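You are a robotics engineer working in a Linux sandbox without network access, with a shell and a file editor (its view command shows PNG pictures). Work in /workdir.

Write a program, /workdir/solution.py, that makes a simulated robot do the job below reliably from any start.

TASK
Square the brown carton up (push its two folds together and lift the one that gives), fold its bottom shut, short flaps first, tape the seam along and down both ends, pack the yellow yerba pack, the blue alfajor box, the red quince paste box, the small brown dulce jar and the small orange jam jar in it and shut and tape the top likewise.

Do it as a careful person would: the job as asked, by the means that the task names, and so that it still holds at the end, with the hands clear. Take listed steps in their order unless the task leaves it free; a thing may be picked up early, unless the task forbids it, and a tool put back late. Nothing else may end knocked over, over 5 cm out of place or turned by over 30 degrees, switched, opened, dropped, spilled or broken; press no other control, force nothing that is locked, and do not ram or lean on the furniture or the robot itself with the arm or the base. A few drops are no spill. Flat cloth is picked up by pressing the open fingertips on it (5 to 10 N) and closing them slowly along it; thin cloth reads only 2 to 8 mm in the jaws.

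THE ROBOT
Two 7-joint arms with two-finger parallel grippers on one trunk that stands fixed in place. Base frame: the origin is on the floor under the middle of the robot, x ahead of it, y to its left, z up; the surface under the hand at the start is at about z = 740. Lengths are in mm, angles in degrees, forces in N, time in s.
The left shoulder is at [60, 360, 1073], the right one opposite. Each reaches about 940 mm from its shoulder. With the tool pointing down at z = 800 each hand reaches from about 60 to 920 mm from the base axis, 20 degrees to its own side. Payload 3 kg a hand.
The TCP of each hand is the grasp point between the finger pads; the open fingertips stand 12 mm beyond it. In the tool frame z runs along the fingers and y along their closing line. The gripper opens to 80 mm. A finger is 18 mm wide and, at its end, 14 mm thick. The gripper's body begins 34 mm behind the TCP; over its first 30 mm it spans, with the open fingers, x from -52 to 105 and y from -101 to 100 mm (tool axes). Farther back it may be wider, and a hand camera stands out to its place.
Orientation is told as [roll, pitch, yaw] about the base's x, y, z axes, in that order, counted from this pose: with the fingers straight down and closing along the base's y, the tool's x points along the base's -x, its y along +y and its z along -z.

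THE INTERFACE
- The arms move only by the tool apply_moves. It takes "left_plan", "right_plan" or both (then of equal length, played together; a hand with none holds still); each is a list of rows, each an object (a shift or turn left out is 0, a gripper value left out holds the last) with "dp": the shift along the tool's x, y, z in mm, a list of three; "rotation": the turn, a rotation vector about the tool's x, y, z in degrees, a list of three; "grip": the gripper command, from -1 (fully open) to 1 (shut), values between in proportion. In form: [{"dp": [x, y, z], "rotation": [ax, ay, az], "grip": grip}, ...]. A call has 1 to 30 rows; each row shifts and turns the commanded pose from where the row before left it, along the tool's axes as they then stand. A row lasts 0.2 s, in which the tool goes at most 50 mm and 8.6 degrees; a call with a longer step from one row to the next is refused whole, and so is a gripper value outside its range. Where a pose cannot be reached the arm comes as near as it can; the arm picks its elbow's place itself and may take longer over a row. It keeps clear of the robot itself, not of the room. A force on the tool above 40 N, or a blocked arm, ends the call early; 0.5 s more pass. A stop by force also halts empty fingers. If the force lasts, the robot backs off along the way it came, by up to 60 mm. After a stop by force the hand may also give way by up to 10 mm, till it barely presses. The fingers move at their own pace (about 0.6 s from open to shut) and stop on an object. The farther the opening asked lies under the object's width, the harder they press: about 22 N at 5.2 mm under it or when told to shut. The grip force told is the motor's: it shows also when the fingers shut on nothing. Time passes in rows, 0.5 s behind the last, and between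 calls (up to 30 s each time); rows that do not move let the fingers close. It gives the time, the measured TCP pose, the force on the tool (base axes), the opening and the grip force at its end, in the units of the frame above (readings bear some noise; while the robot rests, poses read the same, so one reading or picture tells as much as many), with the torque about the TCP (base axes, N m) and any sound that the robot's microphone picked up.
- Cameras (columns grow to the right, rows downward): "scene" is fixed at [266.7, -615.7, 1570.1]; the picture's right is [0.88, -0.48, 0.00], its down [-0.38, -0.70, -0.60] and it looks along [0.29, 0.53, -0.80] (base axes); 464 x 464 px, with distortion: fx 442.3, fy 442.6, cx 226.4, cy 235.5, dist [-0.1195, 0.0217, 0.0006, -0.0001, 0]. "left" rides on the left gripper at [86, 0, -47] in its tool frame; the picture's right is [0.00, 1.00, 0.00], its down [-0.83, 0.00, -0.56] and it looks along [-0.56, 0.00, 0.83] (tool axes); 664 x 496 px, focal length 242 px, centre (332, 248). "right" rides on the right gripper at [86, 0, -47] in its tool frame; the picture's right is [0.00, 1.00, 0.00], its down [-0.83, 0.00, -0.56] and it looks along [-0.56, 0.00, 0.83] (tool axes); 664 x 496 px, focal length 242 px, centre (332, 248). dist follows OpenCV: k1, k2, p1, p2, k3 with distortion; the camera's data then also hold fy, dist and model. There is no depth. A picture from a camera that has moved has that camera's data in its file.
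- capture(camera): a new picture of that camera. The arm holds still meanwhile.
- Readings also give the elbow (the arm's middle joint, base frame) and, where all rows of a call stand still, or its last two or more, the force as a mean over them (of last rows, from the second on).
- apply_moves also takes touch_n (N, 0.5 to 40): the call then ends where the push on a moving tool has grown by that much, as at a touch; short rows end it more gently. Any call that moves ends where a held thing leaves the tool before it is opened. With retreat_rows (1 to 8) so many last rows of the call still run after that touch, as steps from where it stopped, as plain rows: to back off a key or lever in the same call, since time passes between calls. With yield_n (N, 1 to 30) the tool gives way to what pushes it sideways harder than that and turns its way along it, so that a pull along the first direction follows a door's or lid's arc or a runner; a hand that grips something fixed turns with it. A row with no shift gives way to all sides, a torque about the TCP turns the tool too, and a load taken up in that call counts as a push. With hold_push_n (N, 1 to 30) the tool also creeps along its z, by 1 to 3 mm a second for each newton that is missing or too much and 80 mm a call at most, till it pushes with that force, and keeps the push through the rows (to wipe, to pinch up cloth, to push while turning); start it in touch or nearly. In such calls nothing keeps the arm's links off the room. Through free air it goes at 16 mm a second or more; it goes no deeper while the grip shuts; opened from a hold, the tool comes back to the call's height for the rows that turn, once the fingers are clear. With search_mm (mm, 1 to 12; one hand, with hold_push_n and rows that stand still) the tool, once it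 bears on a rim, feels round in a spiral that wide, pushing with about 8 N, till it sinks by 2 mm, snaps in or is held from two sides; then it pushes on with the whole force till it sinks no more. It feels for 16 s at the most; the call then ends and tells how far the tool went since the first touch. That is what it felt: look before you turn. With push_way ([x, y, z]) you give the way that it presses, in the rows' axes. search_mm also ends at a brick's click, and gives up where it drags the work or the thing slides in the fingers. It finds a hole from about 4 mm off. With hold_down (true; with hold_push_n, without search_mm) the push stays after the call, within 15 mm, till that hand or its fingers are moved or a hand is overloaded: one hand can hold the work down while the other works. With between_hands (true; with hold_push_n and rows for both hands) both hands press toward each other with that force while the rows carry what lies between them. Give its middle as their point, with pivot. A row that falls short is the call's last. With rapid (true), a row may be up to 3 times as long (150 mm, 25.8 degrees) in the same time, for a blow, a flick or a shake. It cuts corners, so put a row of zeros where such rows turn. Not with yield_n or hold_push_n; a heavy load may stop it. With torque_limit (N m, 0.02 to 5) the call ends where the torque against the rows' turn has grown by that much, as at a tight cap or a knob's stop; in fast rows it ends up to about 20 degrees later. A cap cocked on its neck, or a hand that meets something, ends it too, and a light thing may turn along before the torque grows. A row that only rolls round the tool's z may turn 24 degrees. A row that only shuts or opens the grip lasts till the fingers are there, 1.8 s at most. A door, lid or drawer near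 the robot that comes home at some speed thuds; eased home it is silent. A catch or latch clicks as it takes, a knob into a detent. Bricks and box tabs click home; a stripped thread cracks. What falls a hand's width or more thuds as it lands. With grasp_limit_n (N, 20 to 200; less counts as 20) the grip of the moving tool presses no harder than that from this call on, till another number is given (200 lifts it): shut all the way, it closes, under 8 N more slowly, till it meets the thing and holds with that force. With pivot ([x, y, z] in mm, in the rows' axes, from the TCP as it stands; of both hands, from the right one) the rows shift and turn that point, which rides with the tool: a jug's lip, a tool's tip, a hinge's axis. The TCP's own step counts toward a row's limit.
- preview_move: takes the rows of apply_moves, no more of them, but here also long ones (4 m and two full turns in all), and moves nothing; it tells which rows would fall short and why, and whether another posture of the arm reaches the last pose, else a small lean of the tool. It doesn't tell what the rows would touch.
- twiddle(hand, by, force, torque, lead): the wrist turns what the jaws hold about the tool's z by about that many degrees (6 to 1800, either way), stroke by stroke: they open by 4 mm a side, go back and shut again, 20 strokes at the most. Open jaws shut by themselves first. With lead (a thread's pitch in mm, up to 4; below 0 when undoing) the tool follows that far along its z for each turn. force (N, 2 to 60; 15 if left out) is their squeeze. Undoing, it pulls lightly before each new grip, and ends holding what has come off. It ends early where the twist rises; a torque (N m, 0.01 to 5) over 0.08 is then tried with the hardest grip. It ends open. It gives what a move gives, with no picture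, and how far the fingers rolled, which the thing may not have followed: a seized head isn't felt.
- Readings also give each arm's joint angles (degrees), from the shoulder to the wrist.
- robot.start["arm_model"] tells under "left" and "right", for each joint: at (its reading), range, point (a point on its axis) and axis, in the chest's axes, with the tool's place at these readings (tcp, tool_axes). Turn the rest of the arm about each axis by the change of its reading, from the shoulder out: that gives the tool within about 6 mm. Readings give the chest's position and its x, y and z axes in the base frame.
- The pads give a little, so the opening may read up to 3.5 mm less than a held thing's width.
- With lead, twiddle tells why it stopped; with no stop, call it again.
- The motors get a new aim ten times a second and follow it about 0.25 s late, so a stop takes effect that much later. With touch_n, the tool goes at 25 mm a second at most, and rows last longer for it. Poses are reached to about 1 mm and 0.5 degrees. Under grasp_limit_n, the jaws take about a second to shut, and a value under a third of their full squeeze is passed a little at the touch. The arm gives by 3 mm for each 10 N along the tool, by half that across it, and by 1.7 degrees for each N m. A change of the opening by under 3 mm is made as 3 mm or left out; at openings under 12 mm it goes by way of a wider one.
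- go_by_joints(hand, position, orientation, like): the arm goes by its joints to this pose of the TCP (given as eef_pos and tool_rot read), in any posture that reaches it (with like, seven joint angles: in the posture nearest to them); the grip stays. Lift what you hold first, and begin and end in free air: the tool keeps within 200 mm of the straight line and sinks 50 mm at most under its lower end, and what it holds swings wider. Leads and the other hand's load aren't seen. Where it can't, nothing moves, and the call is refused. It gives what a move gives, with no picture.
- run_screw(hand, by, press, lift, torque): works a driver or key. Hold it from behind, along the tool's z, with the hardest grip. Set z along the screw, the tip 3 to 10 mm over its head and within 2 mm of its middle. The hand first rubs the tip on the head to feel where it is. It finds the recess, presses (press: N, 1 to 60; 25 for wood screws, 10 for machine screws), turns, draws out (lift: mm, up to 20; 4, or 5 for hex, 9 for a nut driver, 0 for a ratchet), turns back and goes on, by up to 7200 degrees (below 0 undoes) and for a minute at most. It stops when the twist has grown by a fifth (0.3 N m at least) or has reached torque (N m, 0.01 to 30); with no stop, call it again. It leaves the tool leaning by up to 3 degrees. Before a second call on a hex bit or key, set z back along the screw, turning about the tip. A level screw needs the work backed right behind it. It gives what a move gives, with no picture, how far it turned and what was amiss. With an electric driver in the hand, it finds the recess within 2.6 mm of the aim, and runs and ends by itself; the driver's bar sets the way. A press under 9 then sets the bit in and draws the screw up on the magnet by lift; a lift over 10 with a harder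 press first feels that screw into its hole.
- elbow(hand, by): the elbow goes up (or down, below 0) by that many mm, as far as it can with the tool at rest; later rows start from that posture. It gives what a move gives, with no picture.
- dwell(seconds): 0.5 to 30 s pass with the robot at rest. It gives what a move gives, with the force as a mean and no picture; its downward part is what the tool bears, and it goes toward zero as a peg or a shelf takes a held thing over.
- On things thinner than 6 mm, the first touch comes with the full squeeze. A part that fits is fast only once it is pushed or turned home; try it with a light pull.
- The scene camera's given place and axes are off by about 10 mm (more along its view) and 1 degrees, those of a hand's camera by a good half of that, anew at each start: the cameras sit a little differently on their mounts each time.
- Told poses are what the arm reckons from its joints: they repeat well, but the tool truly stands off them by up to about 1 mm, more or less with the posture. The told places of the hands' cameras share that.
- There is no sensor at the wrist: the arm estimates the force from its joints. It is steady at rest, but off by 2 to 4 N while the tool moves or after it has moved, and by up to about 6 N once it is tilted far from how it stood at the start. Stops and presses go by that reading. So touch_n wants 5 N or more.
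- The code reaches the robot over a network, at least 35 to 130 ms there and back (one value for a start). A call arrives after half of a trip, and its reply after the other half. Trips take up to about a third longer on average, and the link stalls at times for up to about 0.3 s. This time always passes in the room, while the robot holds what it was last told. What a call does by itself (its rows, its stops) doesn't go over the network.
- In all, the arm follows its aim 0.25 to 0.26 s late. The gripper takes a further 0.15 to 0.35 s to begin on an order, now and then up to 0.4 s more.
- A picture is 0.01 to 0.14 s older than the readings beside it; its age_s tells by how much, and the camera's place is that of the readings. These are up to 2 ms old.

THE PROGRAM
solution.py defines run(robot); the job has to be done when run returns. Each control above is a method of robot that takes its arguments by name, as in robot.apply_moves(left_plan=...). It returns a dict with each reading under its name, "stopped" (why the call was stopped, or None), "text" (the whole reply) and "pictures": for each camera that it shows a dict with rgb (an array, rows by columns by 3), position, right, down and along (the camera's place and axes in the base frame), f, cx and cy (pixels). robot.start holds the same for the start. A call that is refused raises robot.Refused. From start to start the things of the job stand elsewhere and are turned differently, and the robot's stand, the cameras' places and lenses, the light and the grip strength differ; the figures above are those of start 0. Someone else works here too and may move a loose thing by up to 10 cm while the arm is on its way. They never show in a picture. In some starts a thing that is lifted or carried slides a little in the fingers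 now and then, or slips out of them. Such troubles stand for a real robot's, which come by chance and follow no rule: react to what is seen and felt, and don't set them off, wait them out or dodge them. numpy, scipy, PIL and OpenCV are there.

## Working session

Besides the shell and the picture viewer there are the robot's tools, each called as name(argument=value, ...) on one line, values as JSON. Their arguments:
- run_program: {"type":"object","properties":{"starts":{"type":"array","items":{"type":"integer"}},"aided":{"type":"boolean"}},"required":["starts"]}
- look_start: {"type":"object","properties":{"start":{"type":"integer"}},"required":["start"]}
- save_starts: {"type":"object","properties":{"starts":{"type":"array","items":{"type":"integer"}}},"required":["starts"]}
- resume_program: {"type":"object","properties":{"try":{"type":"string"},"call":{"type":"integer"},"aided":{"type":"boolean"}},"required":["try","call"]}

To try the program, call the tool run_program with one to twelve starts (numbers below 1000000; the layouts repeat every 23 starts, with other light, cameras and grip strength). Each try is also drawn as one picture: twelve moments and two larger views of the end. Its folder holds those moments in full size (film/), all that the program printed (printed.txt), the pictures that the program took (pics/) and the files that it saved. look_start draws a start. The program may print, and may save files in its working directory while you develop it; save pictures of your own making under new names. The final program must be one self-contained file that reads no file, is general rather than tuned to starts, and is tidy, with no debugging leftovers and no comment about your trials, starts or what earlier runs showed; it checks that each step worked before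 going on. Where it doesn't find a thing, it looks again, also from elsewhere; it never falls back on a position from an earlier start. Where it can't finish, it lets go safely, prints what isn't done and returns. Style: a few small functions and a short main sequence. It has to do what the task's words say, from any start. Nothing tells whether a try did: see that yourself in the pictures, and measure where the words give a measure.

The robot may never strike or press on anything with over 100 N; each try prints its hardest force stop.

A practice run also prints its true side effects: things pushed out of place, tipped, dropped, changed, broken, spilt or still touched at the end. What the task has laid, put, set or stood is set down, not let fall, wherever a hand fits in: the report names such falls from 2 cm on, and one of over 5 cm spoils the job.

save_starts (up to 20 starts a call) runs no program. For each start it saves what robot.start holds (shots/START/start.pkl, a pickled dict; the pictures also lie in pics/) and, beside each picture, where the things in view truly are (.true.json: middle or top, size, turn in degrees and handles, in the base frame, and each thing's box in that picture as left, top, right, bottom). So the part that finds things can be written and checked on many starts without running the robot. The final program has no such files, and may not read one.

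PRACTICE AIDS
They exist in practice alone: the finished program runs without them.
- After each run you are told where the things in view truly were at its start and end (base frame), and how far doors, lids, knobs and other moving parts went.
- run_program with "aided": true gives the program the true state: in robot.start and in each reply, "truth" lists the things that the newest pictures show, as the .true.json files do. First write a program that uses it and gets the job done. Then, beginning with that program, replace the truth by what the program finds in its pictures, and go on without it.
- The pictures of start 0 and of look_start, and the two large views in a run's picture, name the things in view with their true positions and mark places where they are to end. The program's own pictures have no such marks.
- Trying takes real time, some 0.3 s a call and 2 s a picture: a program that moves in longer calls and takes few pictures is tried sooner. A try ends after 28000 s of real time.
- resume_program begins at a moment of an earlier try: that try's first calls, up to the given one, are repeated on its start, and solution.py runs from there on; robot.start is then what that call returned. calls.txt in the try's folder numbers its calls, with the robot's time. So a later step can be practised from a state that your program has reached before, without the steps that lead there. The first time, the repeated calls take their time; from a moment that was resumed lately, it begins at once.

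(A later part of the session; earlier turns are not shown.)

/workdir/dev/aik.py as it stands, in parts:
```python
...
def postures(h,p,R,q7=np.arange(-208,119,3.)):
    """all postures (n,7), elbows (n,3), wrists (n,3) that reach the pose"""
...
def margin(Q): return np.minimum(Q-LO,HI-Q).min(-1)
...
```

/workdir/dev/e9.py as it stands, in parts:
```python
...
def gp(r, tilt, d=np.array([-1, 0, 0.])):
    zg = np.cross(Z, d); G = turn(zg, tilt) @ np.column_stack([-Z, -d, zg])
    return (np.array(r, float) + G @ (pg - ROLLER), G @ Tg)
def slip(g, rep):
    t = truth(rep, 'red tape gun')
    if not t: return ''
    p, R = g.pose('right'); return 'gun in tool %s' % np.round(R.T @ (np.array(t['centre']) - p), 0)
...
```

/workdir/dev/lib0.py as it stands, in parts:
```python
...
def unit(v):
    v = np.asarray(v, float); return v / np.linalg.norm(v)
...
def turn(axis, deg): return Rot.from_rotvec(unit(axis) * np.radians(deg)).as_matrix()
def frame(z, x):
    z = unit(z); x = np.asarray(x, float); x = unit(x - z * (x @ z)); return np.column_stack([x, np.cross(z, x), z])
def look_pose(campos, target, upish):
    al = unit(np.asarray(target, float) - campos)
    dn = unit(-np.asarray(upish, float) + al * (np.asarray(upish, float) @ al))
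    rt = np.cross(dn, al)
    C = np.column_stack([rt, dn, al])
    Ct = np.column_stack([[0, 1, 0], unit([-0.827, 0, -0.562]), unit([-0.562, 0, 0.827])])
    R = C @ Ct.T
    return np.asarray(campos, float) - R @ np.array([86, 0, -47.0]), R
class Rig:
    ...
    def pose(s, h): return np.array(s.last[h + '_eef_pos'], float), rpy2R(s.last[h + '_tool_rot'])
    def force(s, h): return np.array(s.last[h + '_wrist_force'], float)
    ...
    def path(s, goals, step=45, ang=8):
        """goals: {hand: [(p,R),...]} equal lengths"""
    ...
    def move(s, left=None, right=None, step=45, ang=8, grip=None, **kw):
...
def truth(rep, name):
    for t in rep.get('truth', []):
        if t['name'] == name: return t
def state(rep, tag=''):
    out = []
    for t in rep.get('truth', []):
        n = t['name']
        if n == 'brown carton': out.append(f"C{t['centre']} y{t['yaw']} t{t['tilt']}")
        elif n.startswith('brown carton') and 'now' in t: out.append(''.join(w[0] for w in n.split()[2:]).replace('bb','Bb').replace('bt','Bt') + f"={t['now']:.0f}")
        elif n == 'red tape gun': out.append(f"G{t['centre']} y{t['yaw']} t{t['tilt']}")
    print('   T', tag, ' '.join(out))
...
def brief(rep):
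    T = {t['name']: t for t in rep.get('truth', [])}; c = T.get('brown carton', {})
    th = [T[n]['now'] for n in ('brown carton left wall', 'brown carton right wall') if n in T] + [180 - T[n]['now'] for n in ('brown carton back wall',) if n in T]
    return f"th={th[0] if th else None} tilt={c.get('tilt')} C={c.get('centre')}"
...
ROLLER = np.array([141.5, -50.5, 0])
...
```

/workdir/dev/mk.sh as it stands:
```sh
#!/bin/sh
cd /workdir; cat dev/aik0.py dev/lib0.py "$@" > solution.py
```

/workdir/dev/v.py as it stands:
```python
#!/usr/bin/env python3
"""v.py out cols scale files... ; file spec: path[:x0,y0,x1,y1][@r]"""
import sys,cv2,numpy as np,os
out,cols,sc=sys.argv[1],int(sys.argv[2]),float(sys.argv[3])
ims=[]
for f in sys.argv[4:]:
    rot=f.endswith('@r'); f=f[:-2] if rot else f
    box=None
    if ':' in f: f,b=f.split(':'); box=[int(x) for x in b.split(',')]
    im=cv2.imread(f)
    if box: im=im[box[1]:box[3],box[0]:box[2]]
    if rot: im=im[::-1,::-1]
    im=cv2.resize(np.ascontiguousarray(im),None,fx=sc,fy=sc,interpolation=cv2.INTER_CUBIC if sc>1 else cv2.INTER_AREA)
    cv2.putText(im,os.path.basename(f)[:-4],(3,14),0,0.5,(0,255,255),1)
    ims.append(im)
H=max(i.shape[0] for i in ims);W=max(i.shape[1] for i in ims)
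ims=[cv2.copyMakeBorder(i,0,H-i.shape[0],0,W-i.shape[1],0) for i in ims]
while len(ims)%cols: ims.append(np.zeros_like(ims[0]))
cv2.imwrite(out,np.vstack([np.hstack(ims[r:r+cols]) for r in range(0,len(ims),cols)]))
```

View /workdir/runs/013_start2/film.png

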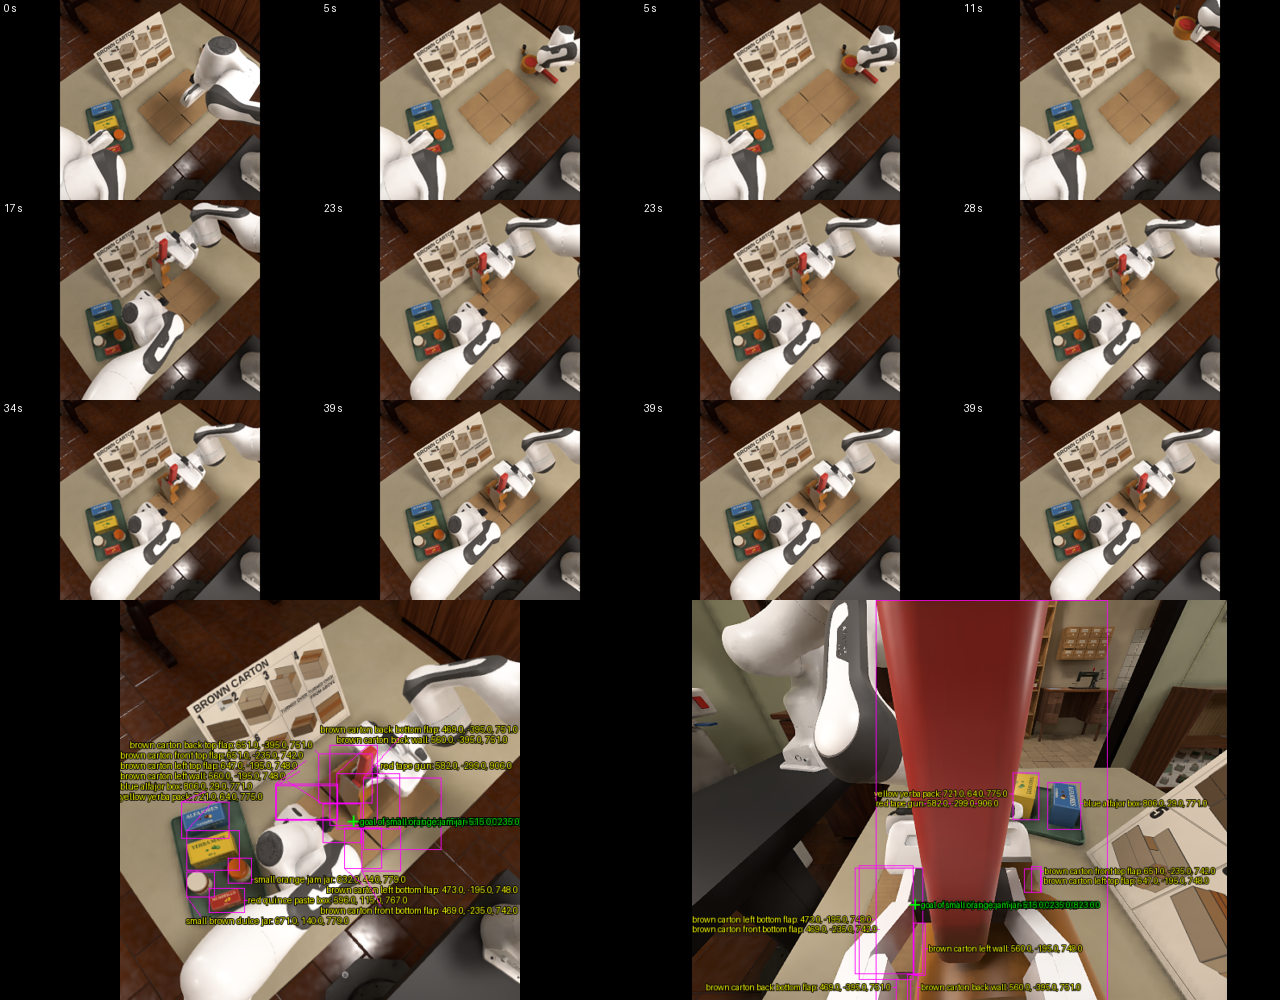

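```bash
cd /workdir; python3 dev/v.py dev/a.png 2 3.0 runs/013_start2/pics/035_scene.png:190,120,400,320 runs/013_start2/pics/034_left.png:230,300,440,496@r
```

```text
(no output)
```

View /workdir/dev/a.png

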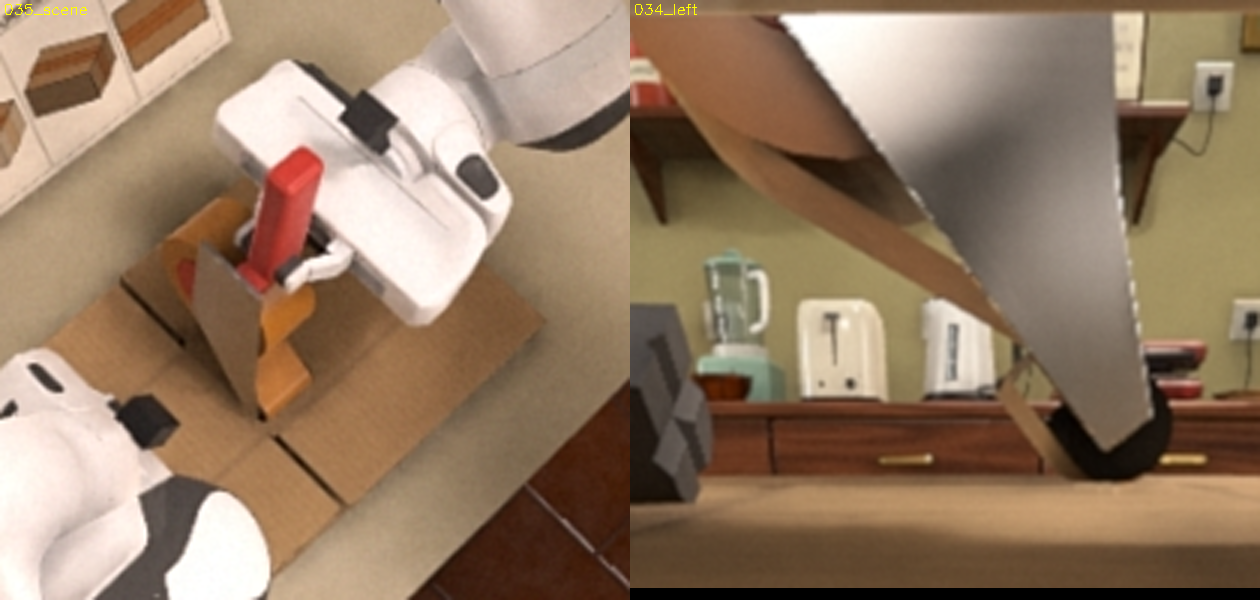

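```bash
cd /workdir; sed -n '1,/^def run/p' dev/e9.py | head -n -1 > dev/gun0.py; cat > dev/e10.py <<'EOF'
def run(robot):
    g = Rig(robot)
    g.move(right=gp((530, -300, 790), 0), left=(g.pose('left')[0] + Z * 100, None))
    g.move(left=look_pose(np.array([600, -140, 860.]), [570, -300, 760], [0, 0, -1]))
    robot.capture(camera='left')
    for tilt, x0, x1 in ((-36, 600, 540), (-41, 600, 540), (-20, 540, 600), (45, 640, 580)):
        g.move(right=gp((x0, -300, 780), tilt), step=20, ang=5)
        rep = robot.dwell(seconds=0.6); F0 = np.array(rep['right_wrist_force'])
        for z in (768, 765, 763, 761, 759, 757, 755):
            rep = g.move(right=gp((x0, -300, z), tilt), step=5); F = g.force('right') - F0
            if F[2] > 6: break
        print(tilt, z, F.round(1), slip(g, rep))
        rep = g.move(right=gp((x1, -300, z), tilt), step=5); print('  ', (g.force('right') - F0).round(1), slip(g, rep), brief(rep), rep['text'][-150:].replace('\n', ' '))
        robot.capture(camera='left')
        g.move(right=gp((x1, -300, 780), tilt), step=5)
    robot.capture(camera='left')
EOF
dev/mk.sh dev/gun0.py dev/e10.py
```

```text
(no output)
```

resume_program(try="runs/013_start2", call=27, aided=true)

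```text
start 2: the program ran to its end; ended at 88 s after 37 calls; force stops 1, the hardest at 41 N; side effects: parcel gun is still touched; picture: runs/014_start2/film.png
truly, at the start (base frame, mm): brown carton middle [560.0, -235.0, 742.0], turned -90.0 degrees; yellow yerba pack middle [721.0, 64.0, 775.0], turned -112.0 degrees; brown carton inside top [515.0, -235.0, 823.0], turned -90.0 degrees; blue alfajor box middle [806.0, 29.0, 771.0], turned -112.0 degrees; red quince paste box middle [596.0, 115.0, 767.0], turned -112.0 degrees; small brown dulce jar middle [671.0, 140.0, 779.0], turned -112.0 degrees; small orange jam jar middle [632.0, 44.0, 779.0], turned -112.0 degrees; brown carton front bottom flap middle [469.0, -235.0, 742.0], turned to 0.0 degrees (shut 90.0, open 0.0); brown carton left bottom flap middle [473.0, -195.0, 748.0], turned to 0.0 degrees (shut 90.0, open 0.0); brown carton back bottom flap middle [469.0, -395.0, 751.0], turned to 0.0 degrees (shut 90.0, open 0.0); brown carton left wall middle [560.0, -195.0, 748.0], turned to 2.0 degrees (shut 90.0, open 0.0); brown carton back wall middle [560.0, -395.0, 751.0], turned to 178.0 degrees (shut 90.0, open 0.0); brown carton front top flap middle [651.0, -235.0, 742.0], turned to 0.0 degrees (shut 90.0, open 0.0); brown carton left top flap middle [647.0, -195.0, 748.0], turned to 0.0 degrees (shut 90.0, open 0.0); brown carton back top flap middle [651.0, -395.0, 751.0], turned to 0.0 degrees (shut 90.0, open 0.0); green parts tray middle [709.0, 69.0, 746.0], turned -112.0 degrees
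truly, at the end (base frame, mm): yellow yerba pack middle [721.0, 64.0, 775.0], turned -112.0 degrees; brown carton inside top [515.0, -235.0, 823.0], turned -90.0 degrees; blue alfajor box middle [806.0, 29.0, 771.0], turned -112.0 degrees; red quince paste box middle [596.0, 115.0, 767.0], turned -112.0 degrees; small brown dulce jar middle [671.0, 140.0, 779.0], turned -112.0 degrees; small orange jam jar middle [632.0, 44.0, 779.0], turned -112.0 degrees; red tape gun middle [513.0, -300.0, 918.0], turned -1.0 degrees; brown carton left wall middle [560.0, -195.0, 748.0], turned to 2.0 degrees (shut 90.0, open 0.0); brown carton left top flap middle [647.0, -195.0, 748.0], turned to 0.0 degrees (shut 90.0, open 0.0); brown carton front top flap middle [651.0, -235.0, 742.0], turned to 0.1 degrees (shut 90.0, open 0.0); brown carton left bottom flap middle [472.0, -195.0, 748.0], turned to 0.0 degrees (shut 90.0, open 0.0); brown carton front bottom flap middle [469.0, -235.0, 742.0], turned to 0.0 degrees (shut 90.0, open 0.0); brown carton back wall middle [560.0, -395.0, 751.0], turned to 178.0 degrees (shut 90.0, open 0.0); brown carton back top flap middle [651.0, -395.0, 751.0], turned to 0.5 degrees (shut 90.0, open 0.0); brown carton back bottom flap middle [469.0, -395.0, 751.0], turned to 0.0 degrees (shut 90.0, open 0.0); carton leaflet middle [900.0, -305.0, 873.0], turned -90.0 degrees
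truly, parts that move: brown carton front bottom flap turns from 90 (shut) to 0 (open) degrees: 0 at the start, 0 to 0 on the way, 0 at the end; brown carton left bottom flap turns from 90 (shut) to 0 (open) degrees: 0 at the start, 0 to 0 on the way, 0 at the end; brown carton back bottom flap turns from 90 (shut) to 0 (open) degrees: 0 at the start, 0 to 0 on the way, 0 at the end; brown carton left wall turns from 90 (shut) to 0 (open) degrees: 2 at the start, 2 to 2 on the way, 2 at the end; brown carton back wall turns from 90 (shut) to 0 (open) degrees: 178 at the start, 178 to 178 on the way, 178 at the end; brown carton front top flap turns from 90 (shut) to 0 (open) degrees: 0 at the start, 0 to 0.1 on the way, 0.1 at the end; brown carton left top flap turns from 90 (shut) to 0 (open) degrees: 0 at the start, 0 to 0 on the way, 0 at the end; brown carton back top flap turns from 90 (shut) to 0 (open) degrees: 0 at the start, 0 to 0.5 on the way, 0.5 at the end
-36 763 [-0.1 -1.7  7.5] gun in tool [-45.  17.   0.]
   [ 2.5 -0.8  6.9] gun in tool [-45.  18.  -0.] th=2.0 tilt=None C=None allow a turn about the tool's z of: [40.0, -320.0] chest position: [-0.0, 0.0, 1073.1] chest axes: [[1.0, 0.0, 0.0], [0.0, 1.0, 0.0], [0.0, 0.0, 1.0]]
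-41 765 [ 1.6 -0.6  7.2] gun in tool [-45.  17.  -0.]
   [ 3.6 -0.8 12.9] gun in tool [-44.  17.   0.] th=2.0 tilt=None C=None bout the tool's z of: [40.0, -320.0] chest position: [-0.2, 0.1, 1073.1] chest axes: [[1.0, 0.0, 0.0002], [0.0, 1.0, -0.0001], [-0.0002, 0.0001, 1.0]]
-20 765 [-0.2 -0.3 10. ] gun in tool [-45.  18.   0.]
   [-2.5 -1.   5.8] gun in tool [-45.  17.  -0.] th=2.0 tilt=None C=None  turn about the tool's z of: [50.0, -300.0] chest position: [-0.1, 0.0, 1073.1] chest axes: [[1.0, 0.0, 0.0001], [0.0, 1.0, 0.0], [-0.0001, 0.0, 1.0]]
  STOP 19 stopped in row 9 (right hand): the force on the tool passed its limit at 41 N (the readings are from after the stop); the commanded pose is now the measured one
  short 19 right 75.8 30.5 [-34.9, 34.2, 20.5, 114.5, 69.5, 91.2, 20.2]
45 757 [-1.   0.1  8.6] gun in tool [-41.  17.  -1.]
   [ 2.2 -0.7  7.3] gun in tool [-40.  17.  -1.] th=2.0 tilt=None C=None 240.0] chest position: [-0.1, 0.0, 1073.1] chest axes: [[1.0, 0.0, 0.0001], [0.0, 1.0, 0.0], [-0.0001, 0.0, 1.0]] stops so far: 1, the hardest at 41 N
```

```bash
cd /workdir; python3 dev/v.py dev/a.png 3 1.2 $(ls runs/014_start2/pics/*left.png | tail -6 | sed 's/$/:140,120,520,420@r/')
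```

```text
(no output)
```

View /workdir/dev/a.png

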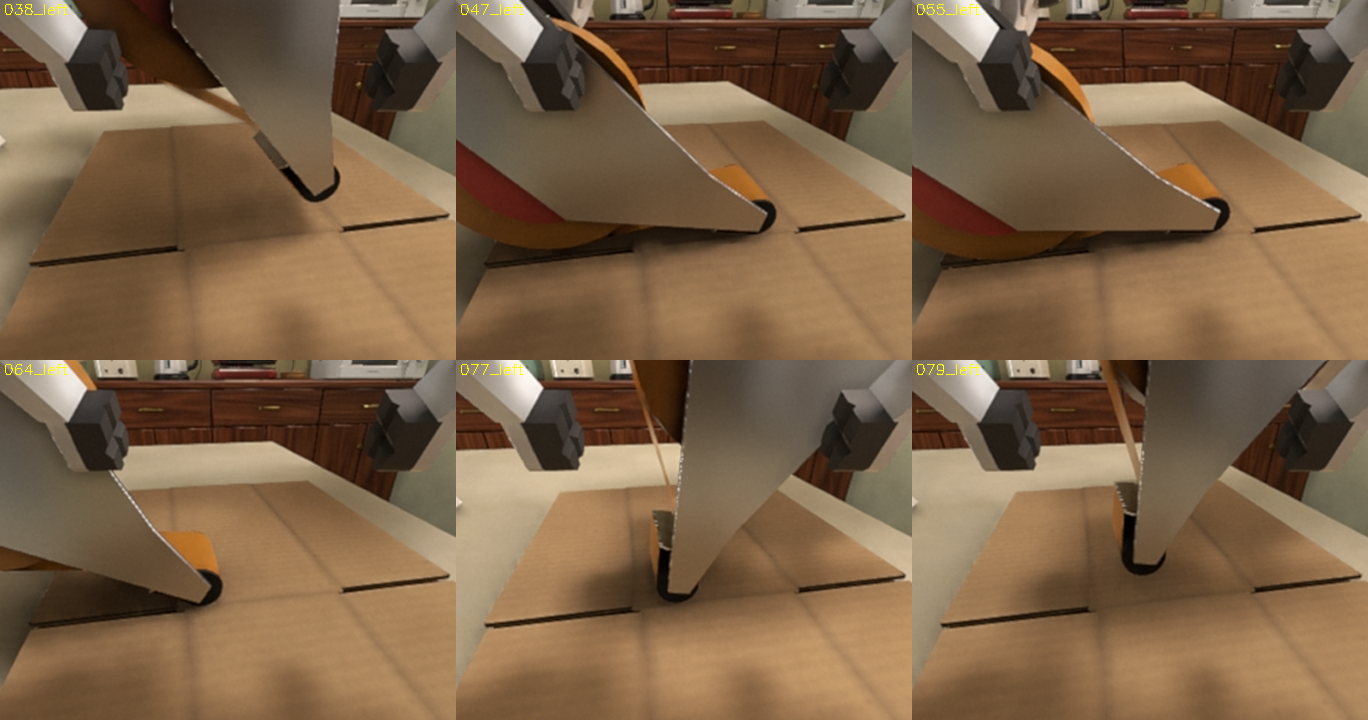

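```bash
cd /workdir; cat > dev/e10.py <<'EOF'
def run(robot):
    g = Rig(robot)
    g.move(right=gp((530, -300, 790), 0), left=(g.pose('left')[0] + Z * 100, None))
    g.move(left=look_pose(np.array([580, -30, 880.]), [540, -195, 760], [0, 0, -1]))
    y = -195; last = 0
    for tilt, x0, x1 in ((0, 570, 490), (-30, 570, 490), (0, 550, 630)):
        g.move(right=gp((x0, y, 785), last), step=20, ang=5)
        g.move(right=[gp((x0, y, 785), t) for t in np.linspace(last, tilt, 7)], step=20, ang=5); last = tilt
        rep = robot.dwell(seconds=0.6); F0 = np.array(rep['right_wrist_force'])
        for z in (768, 765, 763, 761, 759, 757, 755, 753):
            rep = g.move(right=gp((x0, y, z), tilt), step=5); F = g.force('right') - F0
            if F[2] > 8: break
        print(tilt, z, F.round(1), slip(g, rep))
        rep = g.move(right=gp((x1, y, z), tilt), step=5); print('  ', (g.force('right') - F0).round(1), slip(g, rep), brief(rep))
        robot.capture(camera='left')
        g.move(right=gp((x1, y, 785), tilt), step=5)
        robot.capture(camera='left')
    print(rep['text'])
EOF
dev/mk.sh dev/gun0.py dev/e10.py
```

```text
(no output)
```

resume_program(try="runs/013_start2", call=27, aided=true)

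```text
start 2: the program ran to its end; ended at 85 s after 34 calls; force stops 0; side effects: parcel gun is still touched; picture: runs/015_start2/film.png
truly, at the start (base frame, mm): brown carton middle [560.0, -235.0, 742.0], turned -90.0 degrees; yellow yerba pack middle [721.0, 64.0, 775.0], turned -112.0 degrees; brown carton inside top [515.0, -235.0, 823.0], turned -90.0 degrees; blue alfajor box middle [806.0, 29.0, 771.0], turned -112.0 degrees; red quince paste box middle [596.0, 115.0, 767.0], turned -112.0 degrees; small brown dulce jar middle [671.0, 140.0, 779.0], turned -112.0 degrees; small orange jam jar middle [632.0, 44.0, 779.0], turned -112.0 degrees; brown carton front bottom flap middle [469.0, -235.0, 742.0], turned to 0.0 degrees (shut 90.0, open 0.0); brown carton left bottom flap middle [473.0, -195.0, 748.0], turned to 0.0 degrees (shut 90.0, open 0.0); brown carton back bottom flap middle [469.0, -395.0, 751.0], turned to 0.0 degrees (shut 90.0, open 0.0); brown carton left wall middle [560.0, -195.0, 748.0], turned to 2.0 degrees (shut 90.0, open 0.0); brown carton back wall middle [560.0, -395.0, 751.0], turned to 178.0 degrees (shut 90.0, open 0.0); brown carton front top flap middle [651.0, -235.0, 742.0], turned to 0.0 degrees (shut 90.0, open 0.0); brown carton left top flap middle [647.0, -195.0, 748.0], turned to 0.0 degrees (shut 90.0, open 0.0); brown carton back top flap middle [651.0, -395.0, 751.0], turned to 0.0 degrees (shut 90.0, open 0.0); green parts tray middle [709.0, 69.0, 746.0], turned -112.0 degrees
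truly, at the end (base frame, mm): brown carton middle [560.0, -235.0, 742.0], turned -90.0 degrees; yellow yerba pack middle [721.0, 64.0, 775.0], turned -112.0 degrees; brown carton inside top [515.0, -235.0, 823.0], turned -90.0 degrees; blue alfajor box middle [806.0, 29.0, 771.0], turned -112.0 degrees; red quince paste box middle [596.0, 115.0, 767.0], turned -112.0 degrees; small brown dulce jar middle [671.0, 140.0, 779.0], turned -112.0 degrees; small orange jam jar middle [632.0, 44.0, 779.0], turned -112.0 degrees; red tape gun middle [680.0, -195.0, 924.0], turned -3.0 degrees; brown carton left wall middle [560.0, -195.0, 748.0], turned to 2.0 degrees (shut 90.0, open 0.0); brown carton left bottom flap middle [472.0, -195.0, 748.0], turned to 0.3 degrees (shut 90.0, open 0.0); brown carton left top flap middle [647.0, -195.0, 748.0], turned to 0.3 degrees (shut 90.0, open 0.0); brown carton front bottom flap middle [469.0, -235.0, 742.0], turned to 0.0 degrees (shut 90.0, open 0.0); brown carton front top flap middle [651.0, -235.0, 742.0], turned to 0.0 degrees (shut 90.0, open 0.0); green parts tray middle [709.0, 69.0, 746.0], turned -112.0 degrees; carton leaflet middle [900.0, -305.0, 873.0], turned -90.0 degrees; brown carton back wall middle [560.0, -395.0, 751.0], turned to 178.0 degrees (shut 90.0, open 0.0)
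truly, parts that move: brown carton front bottom flap turns from 90 (shut) to 0 (open) degrees: 0 at the start, 0 to 0 on the way, 0 at the end; brown carton left bottom flap turns from 90 (shut) to 0 (open) degrees: 0 at the start, 0 to 0.4 on the way, 0.3 at the end; brown carton back bottom flap turns from 90 (shut) to 0 (open) degrees: 0 at the start, 0 to 0 on the way, 0 at the end; brown carton left wall turns from 90 (shut) to 0 (open) degrees: 2 at the start, 2 to 2 on the way, 2 at the end; brown carton back wall turns from 90 (shut) to 0 (open) degrees: 178 at the start, 178 to 178 on the way, 178 at the end; brown carton front top flap turns from 90 (shut) to 0 (open) degrees: 0 at the start, 0 to 0 on the way, 0 at the end; brown carton left top flap turns from 90 (shut) to 0 (open) degrees: 0 at the start, 0 to 0.3 on the way, 0.3 at the end; brown carton back top flap turns from 90 (shut) to 0 (open) degrees: 0 at the start, 0 to 0.5 on the way, 0.5 at the end
0 763 [-0.6  1.6 11.3] gun in tool [-45.  18.   0.]
   [1.2 1.5 9.7] gun in tool [-45.  17.  -0.] th=2.0 tilt=0 C=[560.0, -235.0, 742.0]
-30 759 [ 1.3 -0.2  9.5] gun in tool [-45.  18.  -1.]
   [2.7 1.8 6.4] gun in tool [-44.  17.  -0.] th=2.0 tilt=0 C=[560.0, -235.0, 742.0]
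0 763 [-0.4  0.8 11.2] gun in tool [-45.  17.  -0.]
   [-4.4  0.4  7.5] gun in tool [-44.  18.  -0.] th=2.0 tilt=0 C=[560.0, -235.0, 742.0]
time: 82.5
left_eef_pos: [556.7, -124.4, 866.4]
left_tool_rot: [0.3, -20.2, -103.7]
left_wrist_force: [-1.1, 0.1, 0.8]
left_torque: [0.15, -0.06, -0.24]
left_opening: 79.9
left_grip_force: 0.1
left_joint angles: [18.2, 39.5, 26.2, 101.5, 3.5, 33.3, -68.6]
left_elbow: [294.0, 244.9, 1270.1]
right_eef_pos: [662.4, -195.5, 948.5]
right_tool_rot: [-84.6, 89.8, -174.7]
right_wrist_force: [-4.2, -0.3, 3.5]
right_torque: [-0.45, 0.63, -0.41]
right_opening: 21.8
right_grip_force: 39.4
right_joint angles: [-23.7, 39.0, 22.5, 106.7, 76.9, 82.4, 38.2]
right_elbow: [309.2, -434.9, 1269.7]
right joints allow a turn about the tool's z of: [80.0, -250.0]
chest position: [-0.1, 0.1, 1073.1]
chest axes: [[1.0, 0.0, 0.0001], [0.0, 1.0, -0.0001], [-0.0001, 0.0001, 1.0]]
```

```bash
cd /workdir; d=$(ls -d runs/* | tail -1); python3 dev/v.py dev/a.png 3 1.2 $(ls $d/pics/*left.png | tail -6 | sed 's/$/:140,120,520,420@r/')
```

```text
(no output)
```

View /workdir/dev/a.png

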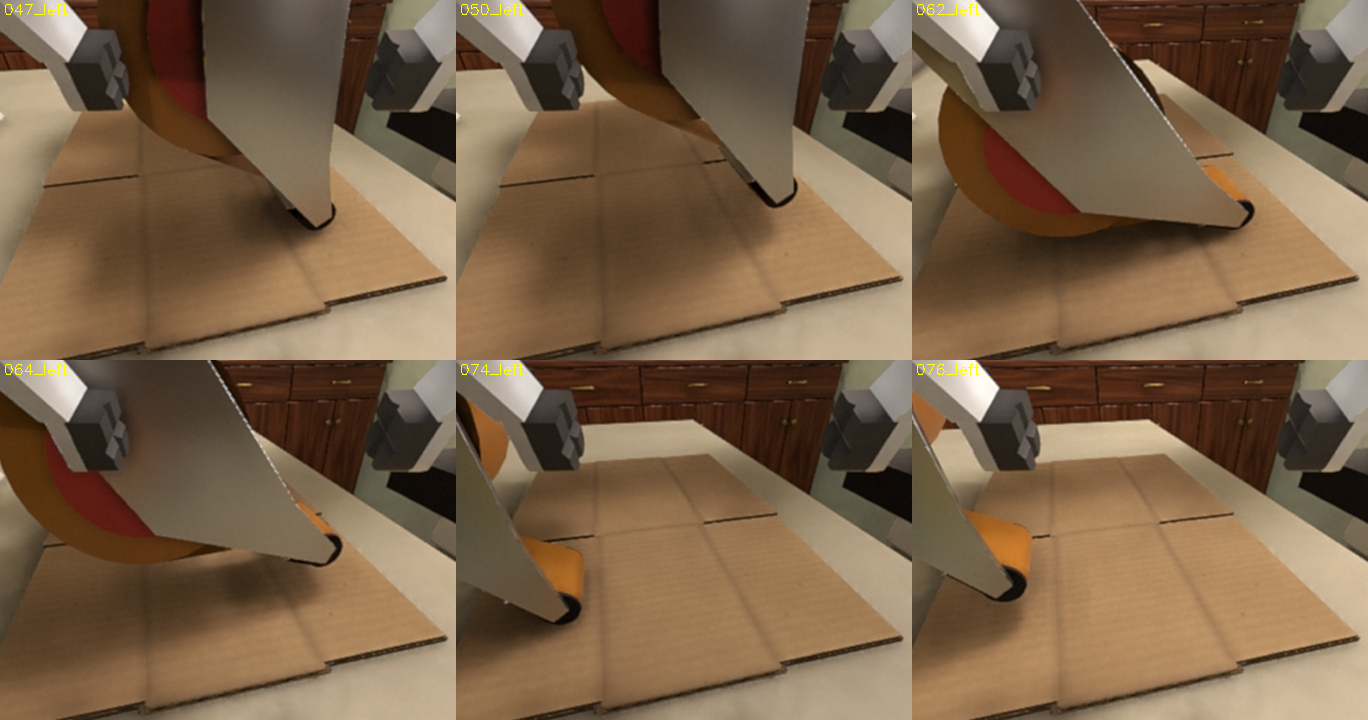

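```bash
cd /workdir; cat > dev/k2.py <<'EOF'
import sys; sys.path.insert(0,'/workdir/dev')
from aik import *
from lib0 import unit,turn,frame,Z,ROLLER
def gunpose(r,tilt,d,Tg,pg):
    zg=np.cross(Z,d); G=turn(zg,tilt)@np.column_stack([-Z,-d,zg]); return np.array(r)+G@(pg-ROLLER),G@Tg
def chain(h,poses,jump=28):
    best=None
    for p,R in poses:
        Q,E,W=postures(h,p,R,np.arange(-208,119,4.))
        if len(Q)==0: return -1,None
        m=margin(Q)
        base=np.hypot(W[:,0]-60,np.abs(W[:,1])-360)
        m=np.minimum(m,(base-170)/3); m=np.minimum(m,(E[:,2]-950)/4)
        if best is None: best=m; hist=[(Q,None)]
        else:
            D=np.abs(Q[:,None]-Qp[None]).max(2); c=np.where(D<jump,best[None],-1); hist.append((Q,c.argmax(1))); best=np.minimum(m,c.max(1))
        Qp=Q
    i=best.argmax(); b=best[i]; path=[]
    for Q,bk in hist[::-1]:
        path.append(Q[i]); i=bk[i] if bk is not None else 0
    return b,np.array(path[::-1])
def run(c,al,top,Tg,pg,t0=0,t1=55):
    d=np.array([-np.cos(np.radians(al)),np.sin(np.radians(al)),0]); c=np.array([*c,top])
    K=[(-136,-50,t0),(-136,12,t0),(-60,12,t0/2+5),(0,12,10),(60,12,20),(124,12,35),(136,0,45),(136,-30,t1),(136,-60,t1)]
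    P=[]
    for a,b in zip(K,K[1:]):
        for f in (0,.33,.66): k=np.array(a)*(1-f)+np.array(b)*f; P.append(gunpose(c+d*k[0]+Z*k[1],k[2],d,Tg,pg))
    return chain('right',P)
if __name__=='__main__':
    pg=np.array([-45,-17,0.]); l=np.radians(35)
    for name,Tg in (('B',frame([0,0,-1],[-1,0,0])),('A0',frame([0,0,-1],[1,0,0])),('A35',frame([np.sin(l),0,-np.cos(l)],[np.cos(l),0,np.sin(l)]))):
        print(name,'alpha:',list(range(-120,121,20)))
        for x in (350,400,450,500,550,600,650,700):
            print(x,' '.join('%3d/%-3d'%tuple(run((x,-150),al,top,Tg,pg)[0] for top in (921,843)) for al in range(-120,121,20)))
EOF
python3 dev/k2.py
```

```text
B alpha: [-120, -100, -80, -60, -40, -20, 0, 20, 40, 60, 80, 100, 120]
350  30/39   34/43   45/46   29/30   13/15   -1/3    -1/-1   -1/-1   -1/-1   -1/-1   -1/-1   -1/-1   -1/-1 
400  25/34   29/38   42/49   38/38   21/22    6/7    -1/-1   -1/-1   -1/-1   -1/-1   -1/-1   -1/-1   -1/-1 
450  19/28   24/32   39/43   45/46   28/29   10/11   -1/-1   -1/-1   -1/-1   -1/-1   -1/-1    2/3    -1/-1 
500  -1/-1   15/24   34/26   42/35   34/36   14/16   -1/-1    0/4    -1/-1   -1/-1   -1/-1    7/8    -1/-1 
550  -1/-1   -1/-1   -1/-1   -1/-1   37/32   20/21   -1/-1    7/9    -1/-1   -1/-1   -1/-1   12/12   12/12 
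600  -1/-1   -1/-1   -1/-1   -1/-1   -1/-1   26/26    2/6    14/15   -1/-1   -1/-1   -1/-1   10/10   21/21 
650  -1/-1   -1/-1   -1/-1   -1/-1   -1/-1   -1/-1   11/14   21/20   -1/2    -1/-1   -1/-1    8/9    29/25 
700  -1/-1   -1/-1   -1/-1   -1/-1   -1/-1   -1/-1   -1/-1   26/26    0/6    -1/-1   -1/-1    8/8    -1/-1 
A0 alpha: [-120, -100, -80, -60, -40, -20, 0, 20, 40, 60, 80, 100, 120]
350  12/12   26/21   31/27   25/25    4/5    -1/-1   -1/-1   -1/-1   -1/-1   -1/-1   -1/-1   -1/-1   -1/-1 
400   8/4    24/19   30/25   33/29   10/11    0/-1   -1/-1   -1/-1   -1/-1   -1/-1   -1/-1   -1/-1   -1/-1 
450   4/3    17/15   29/25   33/29   17/19   -1/-1   -1/-1   -1/-1   -1/-1   -1/-1   -1/-1   -1/-1   -1/-1 
500  -1/-1    8/7    29/23   33/29   25/26    3/4    -1/-1   -1/-1   -1/-1   -1/-1   -1/-1   -1/-1   -1/-1 
550  -1/-1   -1/-1   -1/-1   -1/-1   33/32   10/11   -1/-1   -1/-1   -1/-1   -1/-1   -1/-1   -1/-1    8/6  
600  -1/-1   -1/-1   -1/-1   -1/-1   -1/-1   17/19    2/3     0/1    -1/-1   -1/-1   -1/-1   -1/-1   11/6  
650  -1/-1   -1/-1   -1/-1   -1/-1   -1/-1   -1/-1    9/10    6/6    -1/-1   -1/-1   -1/-1   -1/-1   13/6  
700  -1/-1   -1/-1   -1/-1   -1/-1   -1/-1   -1/-1   -1/-1   13/9    -1/-1   -1/-1   -1/-1   -1/-1   -1/-1 
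A35 alpha: [-120, -100, -80, -60, -40, -20, 0, 20, 40, 60, 80, 100, 120]
350  21/17   28/24   31/29   13/12   -1/-1   -1/-1   -1/-1   -1/-1    2/5    -1/3    -1/-1   -1/-1   -1/-1 
400  18/13   26/22   32/29   19/18   -1/-1   -1/-1   -1/-1   -1/2     6/12    7/11    1/8    -1/-1   -1/-1 
450  13/8    25/21   32/29   26/25    2/1    -1/-1   -1/-1    2/2    15/16   16/20   12/14    0/4    -1/-1 
500  -1/-1   24/19   31/27   33/33    8/7    -1/-1   -1/-1    4/2    23/17   24/26   22/21    9/16    3/1  
550  -1/-1   -1/14   -1/25   -1/33   14/14   -1/-1   -1/-1    4/1    23/19   30/29   31/27   19/22   -1/-1 
600  -1/-1   -1/-1   -1/-1   -1/-1   -1/-1    0/0     2/5     5/-1   24/23   35/35   38/29   28/29   -1/-1 
650  -1/-1   -1/-1   -1/-1   -1/-1   -1/-1   -1/-1   10/9     4/-1   29/24   40/39   46/32   37/32   -1/-1 
700  -1/-1   -1/-1   -1/-1   -1/-1   -1/-1   -1/-1   -1/-1    4/-1   26/19   37/32   47/35   23/-1   -1/-1 
```

```bash
cd /workdir; cat > dev/e11.py <<'EOF'
def run(robot):
    g = Rig(robot)
    t = truth(robot.start, 'brown carton'); C = np.array([*t['centre'][:2], 740.]); a = np.radians(t['yaw'])
    u = np.array([np.cos(a), np.sin(a), 0]); v = np.cross(Z, u)
    def tipL(uu, z, lean=0, d=7.):
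        R = turn(v, -lean) @ frame(-Z, -u); return (C + u * uu + Z * z - R @ np.array([-9, 0, d]), R)
    def tipR(uu, z, lean=0, d=7.):
        R = turn(v, lean) @ frame(-Z, u); return (C + u * uu + Z * z - R @ np.array([-9, 0, d]), R)
    g.move(left=tipL(-135, 120), right=tipR(295, 120, -14), grip=-0.25)
    g.move(left=tipL(-130, 20, 5), right=tipR(292, 20, -14), step=30)
    g.move(left=tipL(-130, 8, 5), right=tipR(292, 7, -14), step=4)
    robot.capture(camera='right')
    rep = g.move(left=tipL(-117, 8, 5), right=tipR(277, 7, -14), step=5)
    rep = g.move(left=tipL(-111, 8, 5), right=tipR(271, 19, -14), step=3); print(brief(rep))
    def conf(th, tilt, ub):
        r = np.radians(th); b = np.radians(tilt)
        B = np.array([ub, 3.5]); A = B + 240 * np.array([-np.cos(b), np.sin(b)]); Cc = B + 160 * np.array([np.cos(r - b), np.sin(r - b)])
        return A, Cc
    K = [(15, 0, 120, 5, -10, 5, 7), (30, 0, 120, 5, -5, 2, 7), (45, 3, 120, 8, 0, 0, 7), (60, 12, 120, 15, 5, -1, 7), (75, 22, 120, 28, 15, -2, 7), (90, 30, 120, 38, 25, -2, 8), (105, 35, 120, 42, 30, -3, 9), (118, 38, 120, 46, 35, -3, 10),
         (130, 40, 110, 52, 38, -3, 10), (140, 42, 100, 57, 40, -3, 10), (133, 48, 80, 50, 42, -3, 10), (125, 55, 60, 40, 45, -3, 10), (118, 62, 45, 32, 47, -3, 10), (112, 70, 30, 22, 48, -3, 10), (106, 80, 20, 12, 50, -3, 10)]
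    for th, tilt, ub, ll, lr, sq, d in K:
        A, Cc = conf(th, tilt, ub); e = unit(Cc - A) * sq
        rep = g.move(left=tipL(A[0] + e[0], A[1] + e[1] + 4 * (th < 40), ll, d), right=tipR(Cc[0] - e[0], Cc[1] - e[1], lr, d), step=6); print(th, tilt, g.force('left'), g.force('right'), brief(rep))
        if th in (140, 106): robot.capture(camera='right'); robot.capture(camera='left'); robot.capture(camera='scene')
    def strut(tilt, pen):
        b = np.radians(tilt); A = np.array([20, 3.5]) + (243 - pen) * np.array([-np.cos(b), np.sin(b)]); return tipL(A[0], A[1], 92 - tilt, 12)
    rep = g.move(left=strut(80, 2), step=3); print(g.force('left'), brief(rep))
    for d in (5, 12, 25, 60):
        rep = g.move(right=tipR(Cc[0] + d, Cc[1] - min(d, 15), lr, 10), step=5); print(d, g.force('left'), brief(rep))
    for tilt in (85, 90, 95):
        rep = g.move(left=strut(tilt, 2), step=5); print(tilt, g.force('left'), brief(rep))
    robot.capture(camera='left')
    rep = g.move(left=[strut(90, 2), strut(90, -30)], step=5); print(brief(rep))
    rep = robot.dwell(seconds=3); print(brief(rep))
    state(robot.capture(camera='scene'))
EOF
dev/mk.sh dev/e11.py
```

```text
(no output)
```

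run_program(starts=[2], aided=true)

```text
start 2: the program ran to its end; ended at 55 s after 39 calls; force stops 0; side effects: none; picture: runs/016_start2/film.png
truly, at the start (base frame, mm): brown carton middle [560.0, -235.0, 742.0], turned -90.0 degrees; yellow yerba pack middle [721.0, 64.0, 775.0], turned -112.0 degrees; brown carton inside top [515.0, -235.0, 823.0], turned -90.0 degrees; blue alfajor box middle [806.0, 29.0, 771.0], turned -112.0 degrees; red quince paste box middle [596.0, 115.0, 767.0], turned -112.0 degrees; small brown dulce jar middle [671.0, 140.0, 779.0], turned -112.0 degrees; small orange jam jar middle [632.0, 44.0, 779.0], turned -112.0 degrees; brown carton front bottom flap middle [469.0, -235.0, 742.0], turned to 0.0 degrees (shut 90.0, open 0.0); brown carton left bottom flap middle [473.0, -195.0, 748.0], turned to 0.0 degrees (shut 90.0, open 0.0); brown carton back bottom flap middle [469.0, -395.0, 751.0], turned to 0.0 degrees (shut 90.0, open 0.0); brown carton left wall middle [560.0, -195.0, 748.0], turned to 2.0 degrees (shut 90.0, open 0.0); brown carton back wall middle [560.0, -395.0, 751.0], turned to 178.0 degrees (shut 90.0, open 0.0); brown carton front top flap middle [651.0, -235.0, 742.0], turned to 0.0 degrees (shut 90.0, open 0.0); brown carton left top flap middle [647.0, -195.0, 748.0], turned to 0.0 degrees (shut 90.0, open 0.0); brown carton back top flap middle [651.0, -395.0, 751.0], turned to 0.0 degrees (shut 90.0, open 0.0); green parts tray middle [709.0, 69.0, 746.0], turned -112.0 degrees
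truly, at the end (base frame, mm): brown carton middle [559.0, -231.0, 860.0], turned -90.0 degrees; yellow yerba pack middle [721.0, 64.0, 775.0], turned -112.0 degrees; blue alfajor box middle [806.0, 29.0, 771.0], turned -112.0 degrees; red quince paste box middle [596.0, 115.0, 767.0], turned -112.0 degrees; small brown dulce jar middle [671.0, 140.0, 779.0], turned -112.0 degrees; small orange jam jar middle [632.0, 44.0, 779.0], turned -112.0 degrees; brown carton left wall middle [560.0, -285.0, 979.0], turned to 76.4 degrees (shut 90.0, open 0.0); brown carton back wall middle [561.0, -395.0, 861.0], turned to 103.6 degrees (shut 90.0, open 0.0); brown carton left top flap middle [647.0, -284.0, 979.0], turned to 0.1 degrees (shut 90.0, open 0.0); brown carton left bottom flap middle [472.0, -285.0, 979.0], turned to 0.1 degrees (shut 90.0, open 0.0); brown carton back bottom flap middle [469.0, -395.0, 861.0], turned to 0.0 degrees (shut 90.0, open 0.0); brown carton back top flap middle [652.0, -394.0, 861.0], turned to 0.0 degrees (shut 90.0, open 0.0); brown carton right wall middle [560.0, -341.0, 742.0], turned to 76.4 degrees (shut 90.0, open 0.0); brown carton right bottom flap middle [473.0, -342.0, 743.0], turned to 1.3 degrees (shut 90.0, open 0.0); brown carton right top flap middle [648.0, -340.0, 742.0], turned to 0.3 degrees (shut 90.0, open 0.0); red tape gun middle [579.0, -635.0, 769.0], turned 0.0 degrees
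truly, parts that move: brown carton front bottom flap turns from 90 (shut) to 0 (open) degrees: 0 at the start, 0 to 0.1 on the way, 0.1 at the end; brown carton left bottom flap turns from 90 (shut) to 0 (open) degrees: 0 at the start, 0 to 0.1 on the way, 0.1 at the end; brown carton back bottom flap turns from 90 (shut) to 0 (open) degrees: 0 at the start, 0 to 0 on the way, 0 at the end; brown carton left wall turns from 90 (shut) to 0 (open) degrees: 2 at the start, 2 to 135 on the way, 76.4 at the end; brown carton back wall turns from 90 (shut) to 0 (open) degrees: 178 at the start, 45 to 178 on the way, 103.6 at the end; brown carton front top flap turns from 90 (shut) to 0 (open) degrees: 0 at the start, 0 to 0 on the way, 0 at the end; brown carton left top flap turns from 90 (shut) to 0 (open) degrees: 0 at the start, 0 to 0.1 on the way, 0.1 at the end; brown carton back top flap turns from 90 (shut) to 0 (open) degrees: 0 at the start, 0 to 0 on the way, 0 at the end
th=6.5 tilt=0 C=[561.0, -235.0, 742.0]
15 0 [-1.2 10.8  1.4] [  1.8 -10.2  -0.6] th=15.7 tilt=0 C=[560.0, -235.0, 742.0]
30 0 [-0.8  6.   2.1] [-0.1 -5.9  1. ] th=30.9 tilt=0 C=[560.0, -235.0, 742.0]
45 3 [-1.4  4.  -1.2] [ 1.4 -2.7 -0.1] th=44.6 tilt=2 C=[560.0, -235.0, 746.0]
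60 12 [-0.3  1.6 -1. ] [-0.3 -4.6 -1.2] th=59.9 tilt=11 C=[560.0, -237.0, 765.0]
75 22 [-1.   0.1 -0.9] [ 0.4 -1.6 -0.8] th=74.7 tilt=21 C=[560.0, -244.0, 785.0]
90 30 [-0.3  0.6 -1.9] [-0.8 -1.9 -0.5] th=90.1 tilt=29 C=[560.0, -251.0, 801.0]
105 35 [-1.1  1.8 -1.4] [-0.7 -3.1 -0.1] th=95.4 tilt=21 C=[560.0, -268.0, 834.0]
118 38 [-1.3  1.1 -1.4] [-0.6 -2.6  0.6] th=117.8 tilt=38 C=[560.0, -257.0, 815.0]
130 40 [-1.4  1.1 -0.7] [ 0.2 -1.1  0. ] th=130.0 tilt=40 C=[560.0, -250.0, 819.0]
140 42 [ 0.4 14.6 -2.2] [ -0.6 -17.1   1.4] th=135.0 tilt=42 C=[562.0, -236.0, 822.0]
133 48 [-0.2  1.3 -1.3] [-1.1  0.1  1.6] th=133.5 tilt=48 C=[560.0, -232.0, 831.0]
125 55 [-0.2 -0.4 -1.8] [-0.5 -0.5  1.4] th=124.1 tilt=56 C=[560.0, -222.0, 840.0]
118 62 [-0.2 -1.6 -1.1] [ 0.4 -0.6  1.4] th=117.1 tilt=63 C=[560.0, -219.0, 848.0]
112 70 [-0.7  2.2 -0.6] [-0.9  0.8  0.9] th=110.6 tilt=70 C=[560.0, -219.0, 855.0]
106 80 [-1.5  1.1  1.8] [-1.  -1.4  0.3] th=104.5 tilt=80 C=[560.0, -231.0, 860.0]
[-1.6  1.2  1.6] th=105.0 tilt=80 C=[559.0, -231.0, 860.0]
5 [-1.4  0.9  1.6] th=103.5 tilt=80 C=[559.0, -232.0, 860.0]
12 [-1.   0.3  1.4] th=99.8 tilt=79 C=[559.0, -234.0, 860.0]
25 [-1.6  0.2  0.8] th=80.5 tilt=80 C=[560.0, -239.0, 862.0]
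60 [-1.6  0.2  0.8] th=78.1 tilt=78 C=[560.0, -234.0, 861.0]
85 [2.3 0.4 1.9] th=83.1 tilt=83 C=[560.0, -245.0, 862.0]
90 [-1.   0.7  3.8] th=88.2 tilt=88 C=[560.0, -255.0, 863.0]
95 [-0.7  0.2  5.1] th=90.9 tilt=91 C=[558.0, -261.0, 864.0]
  short 29 left 12.4 2.0 [37.5, 47.3, 21.1, 57.1, -13.3, 74.8, -35.1]
th=77.6 tilt=78 C=[559.0, -234.0, 860.0]
th=76.4 tilt=76 C=[559.0, -231.0, 860.0]
   T  C[559.0, -231.0, 860.0] y-90.0 t76 lw=76 bw=104 ltf=0 lbf=0 Bbf=0 Btf=0 rw=76 rbf=1 rtf=0 G[579.0, -635.0, 769.0] y0.0 t0
```

```bash
cd /workdir; tail -5 runs/016_start2/calls.txt; cat > dev/clamp0.py <<'EOF'
def clamp_poses(c, yaw, psi, half, gam=35):
    a = turn(Z, yaw) @ np.array([0, 1., 0]); m = turn(a, psi) @ -Z; out = {}
    for h, s in (('left', 1), ('right', -1)):
        R = frame(-s * a * np.cos(np.radians(gam)) + m * np.sin(np.radians(gam)), s * a)
        out[h] = (np.asarray(c, float) + s * a * half - R @ np.array([-9, 0, 12.]), R)
    return out
def seq(L): return {h: [x[h] for x in L] for h in ('left', 'right')}
def jj(g): print('    q', g.last['left_joint angles'], g.last['right_joint angles'])
def pose_line(rep):
    out = []
    for t in rep.get('truth', []):
        n = t['name']
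        if n == 'brown carton': out.append(f"C{t['centre']} y{t['yaw']} t{t['tilt']}")
        elif n.startswith('brown carton') and 'now' in t: out.append(''.join(w[0] for w in n.split()[2:]).replace('bb','Bb').replace('bt','Bt') + f"={t['now']:.0f}")
    return ' '.join(out)
EOF
cat > dev/e12.py <<'EOF'
def run(robot):
    g = Rig(robot)
    c = np.array([560, -313, 861.])
    P = clamp_poses(c, 0, -45, 140)
    g.move(left=(g.pose('left')[0] + [0, 120, 0], None), right=(g.pose('right')[0] + [0, -20, 120], None))
    g.move(**clamp_poses(c + Z * 60, 0, -45, 150), grip=-0.25); jj(g)
    g.move(**clamp_poses(c, 0, -45, 110))
    robot.capture(camera='left'); robot.capture(camera='right'); rep = robot.capture(camera='scene')
    for half in (92, 88, 85, 82, 80):
        rep = g.move(**clamp_poses(c, 0, -45, half), step=5); print(half, g.force('left'), g.force('right'), pose_line(rep))
    rep = g.move(**clamp_poses(c + Z * 70, 0, -45, half), step=15); print(g.force('left'), g.force('right'), pose_line(rep))
    c2 = np.array([560, -250, 931.])
    for k in range(3):
        rep = g.move(**seq([clamp_poses(c + Z * 70 + (c2 - c - Z * 70) * f, 0, -45 + 90 * f, half) for f in np.linspace(k / 3, (k + 1) / 3, 6)[1:]])); print(g.force('left'), g.force('right'), pose_line(rep)); jj(g)
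    rep = g.move(**seq([clamp_poses(c2 - Z * 45 * f, 30 * f, 45, half) for f in np.linspace(0, 1, 7)[1:]])); print(g.force('left'), g.force('right'), pose_line(rep)); jj(g)
    c2[2] = 870
    rep = g.move(**clamp_poses(c2, 30, 45, half), step=4); print(g.force('left'), g.force('right'), pose_line(rep))
    robot.capture(camera='scene')
    rep = g.move(**clamp_poses(c2, 30, 45, 100), step=4); print(g.force('left'), g.force('right'), pose_line(rep))
    rep = g.move(**seq([clamp_poses(c2, 30, 45, 130), clamp_poses(c2 + Z * 130, 30, 0, 170, 70)])); jj(g)
    robot.capture(camera='left'); robot.capture(camera='right'); rep = robot.capture(camera='scene'); print(pose_line(rep))
EOF
dev/mk.sh dev/clamp0.py dev/e12.py
```

```text
35 48.3 s apply_moves
36 48.4 s capture
37 51.5 s apply_moves
38 55.1 s dwell
39 55.2 s capture
```

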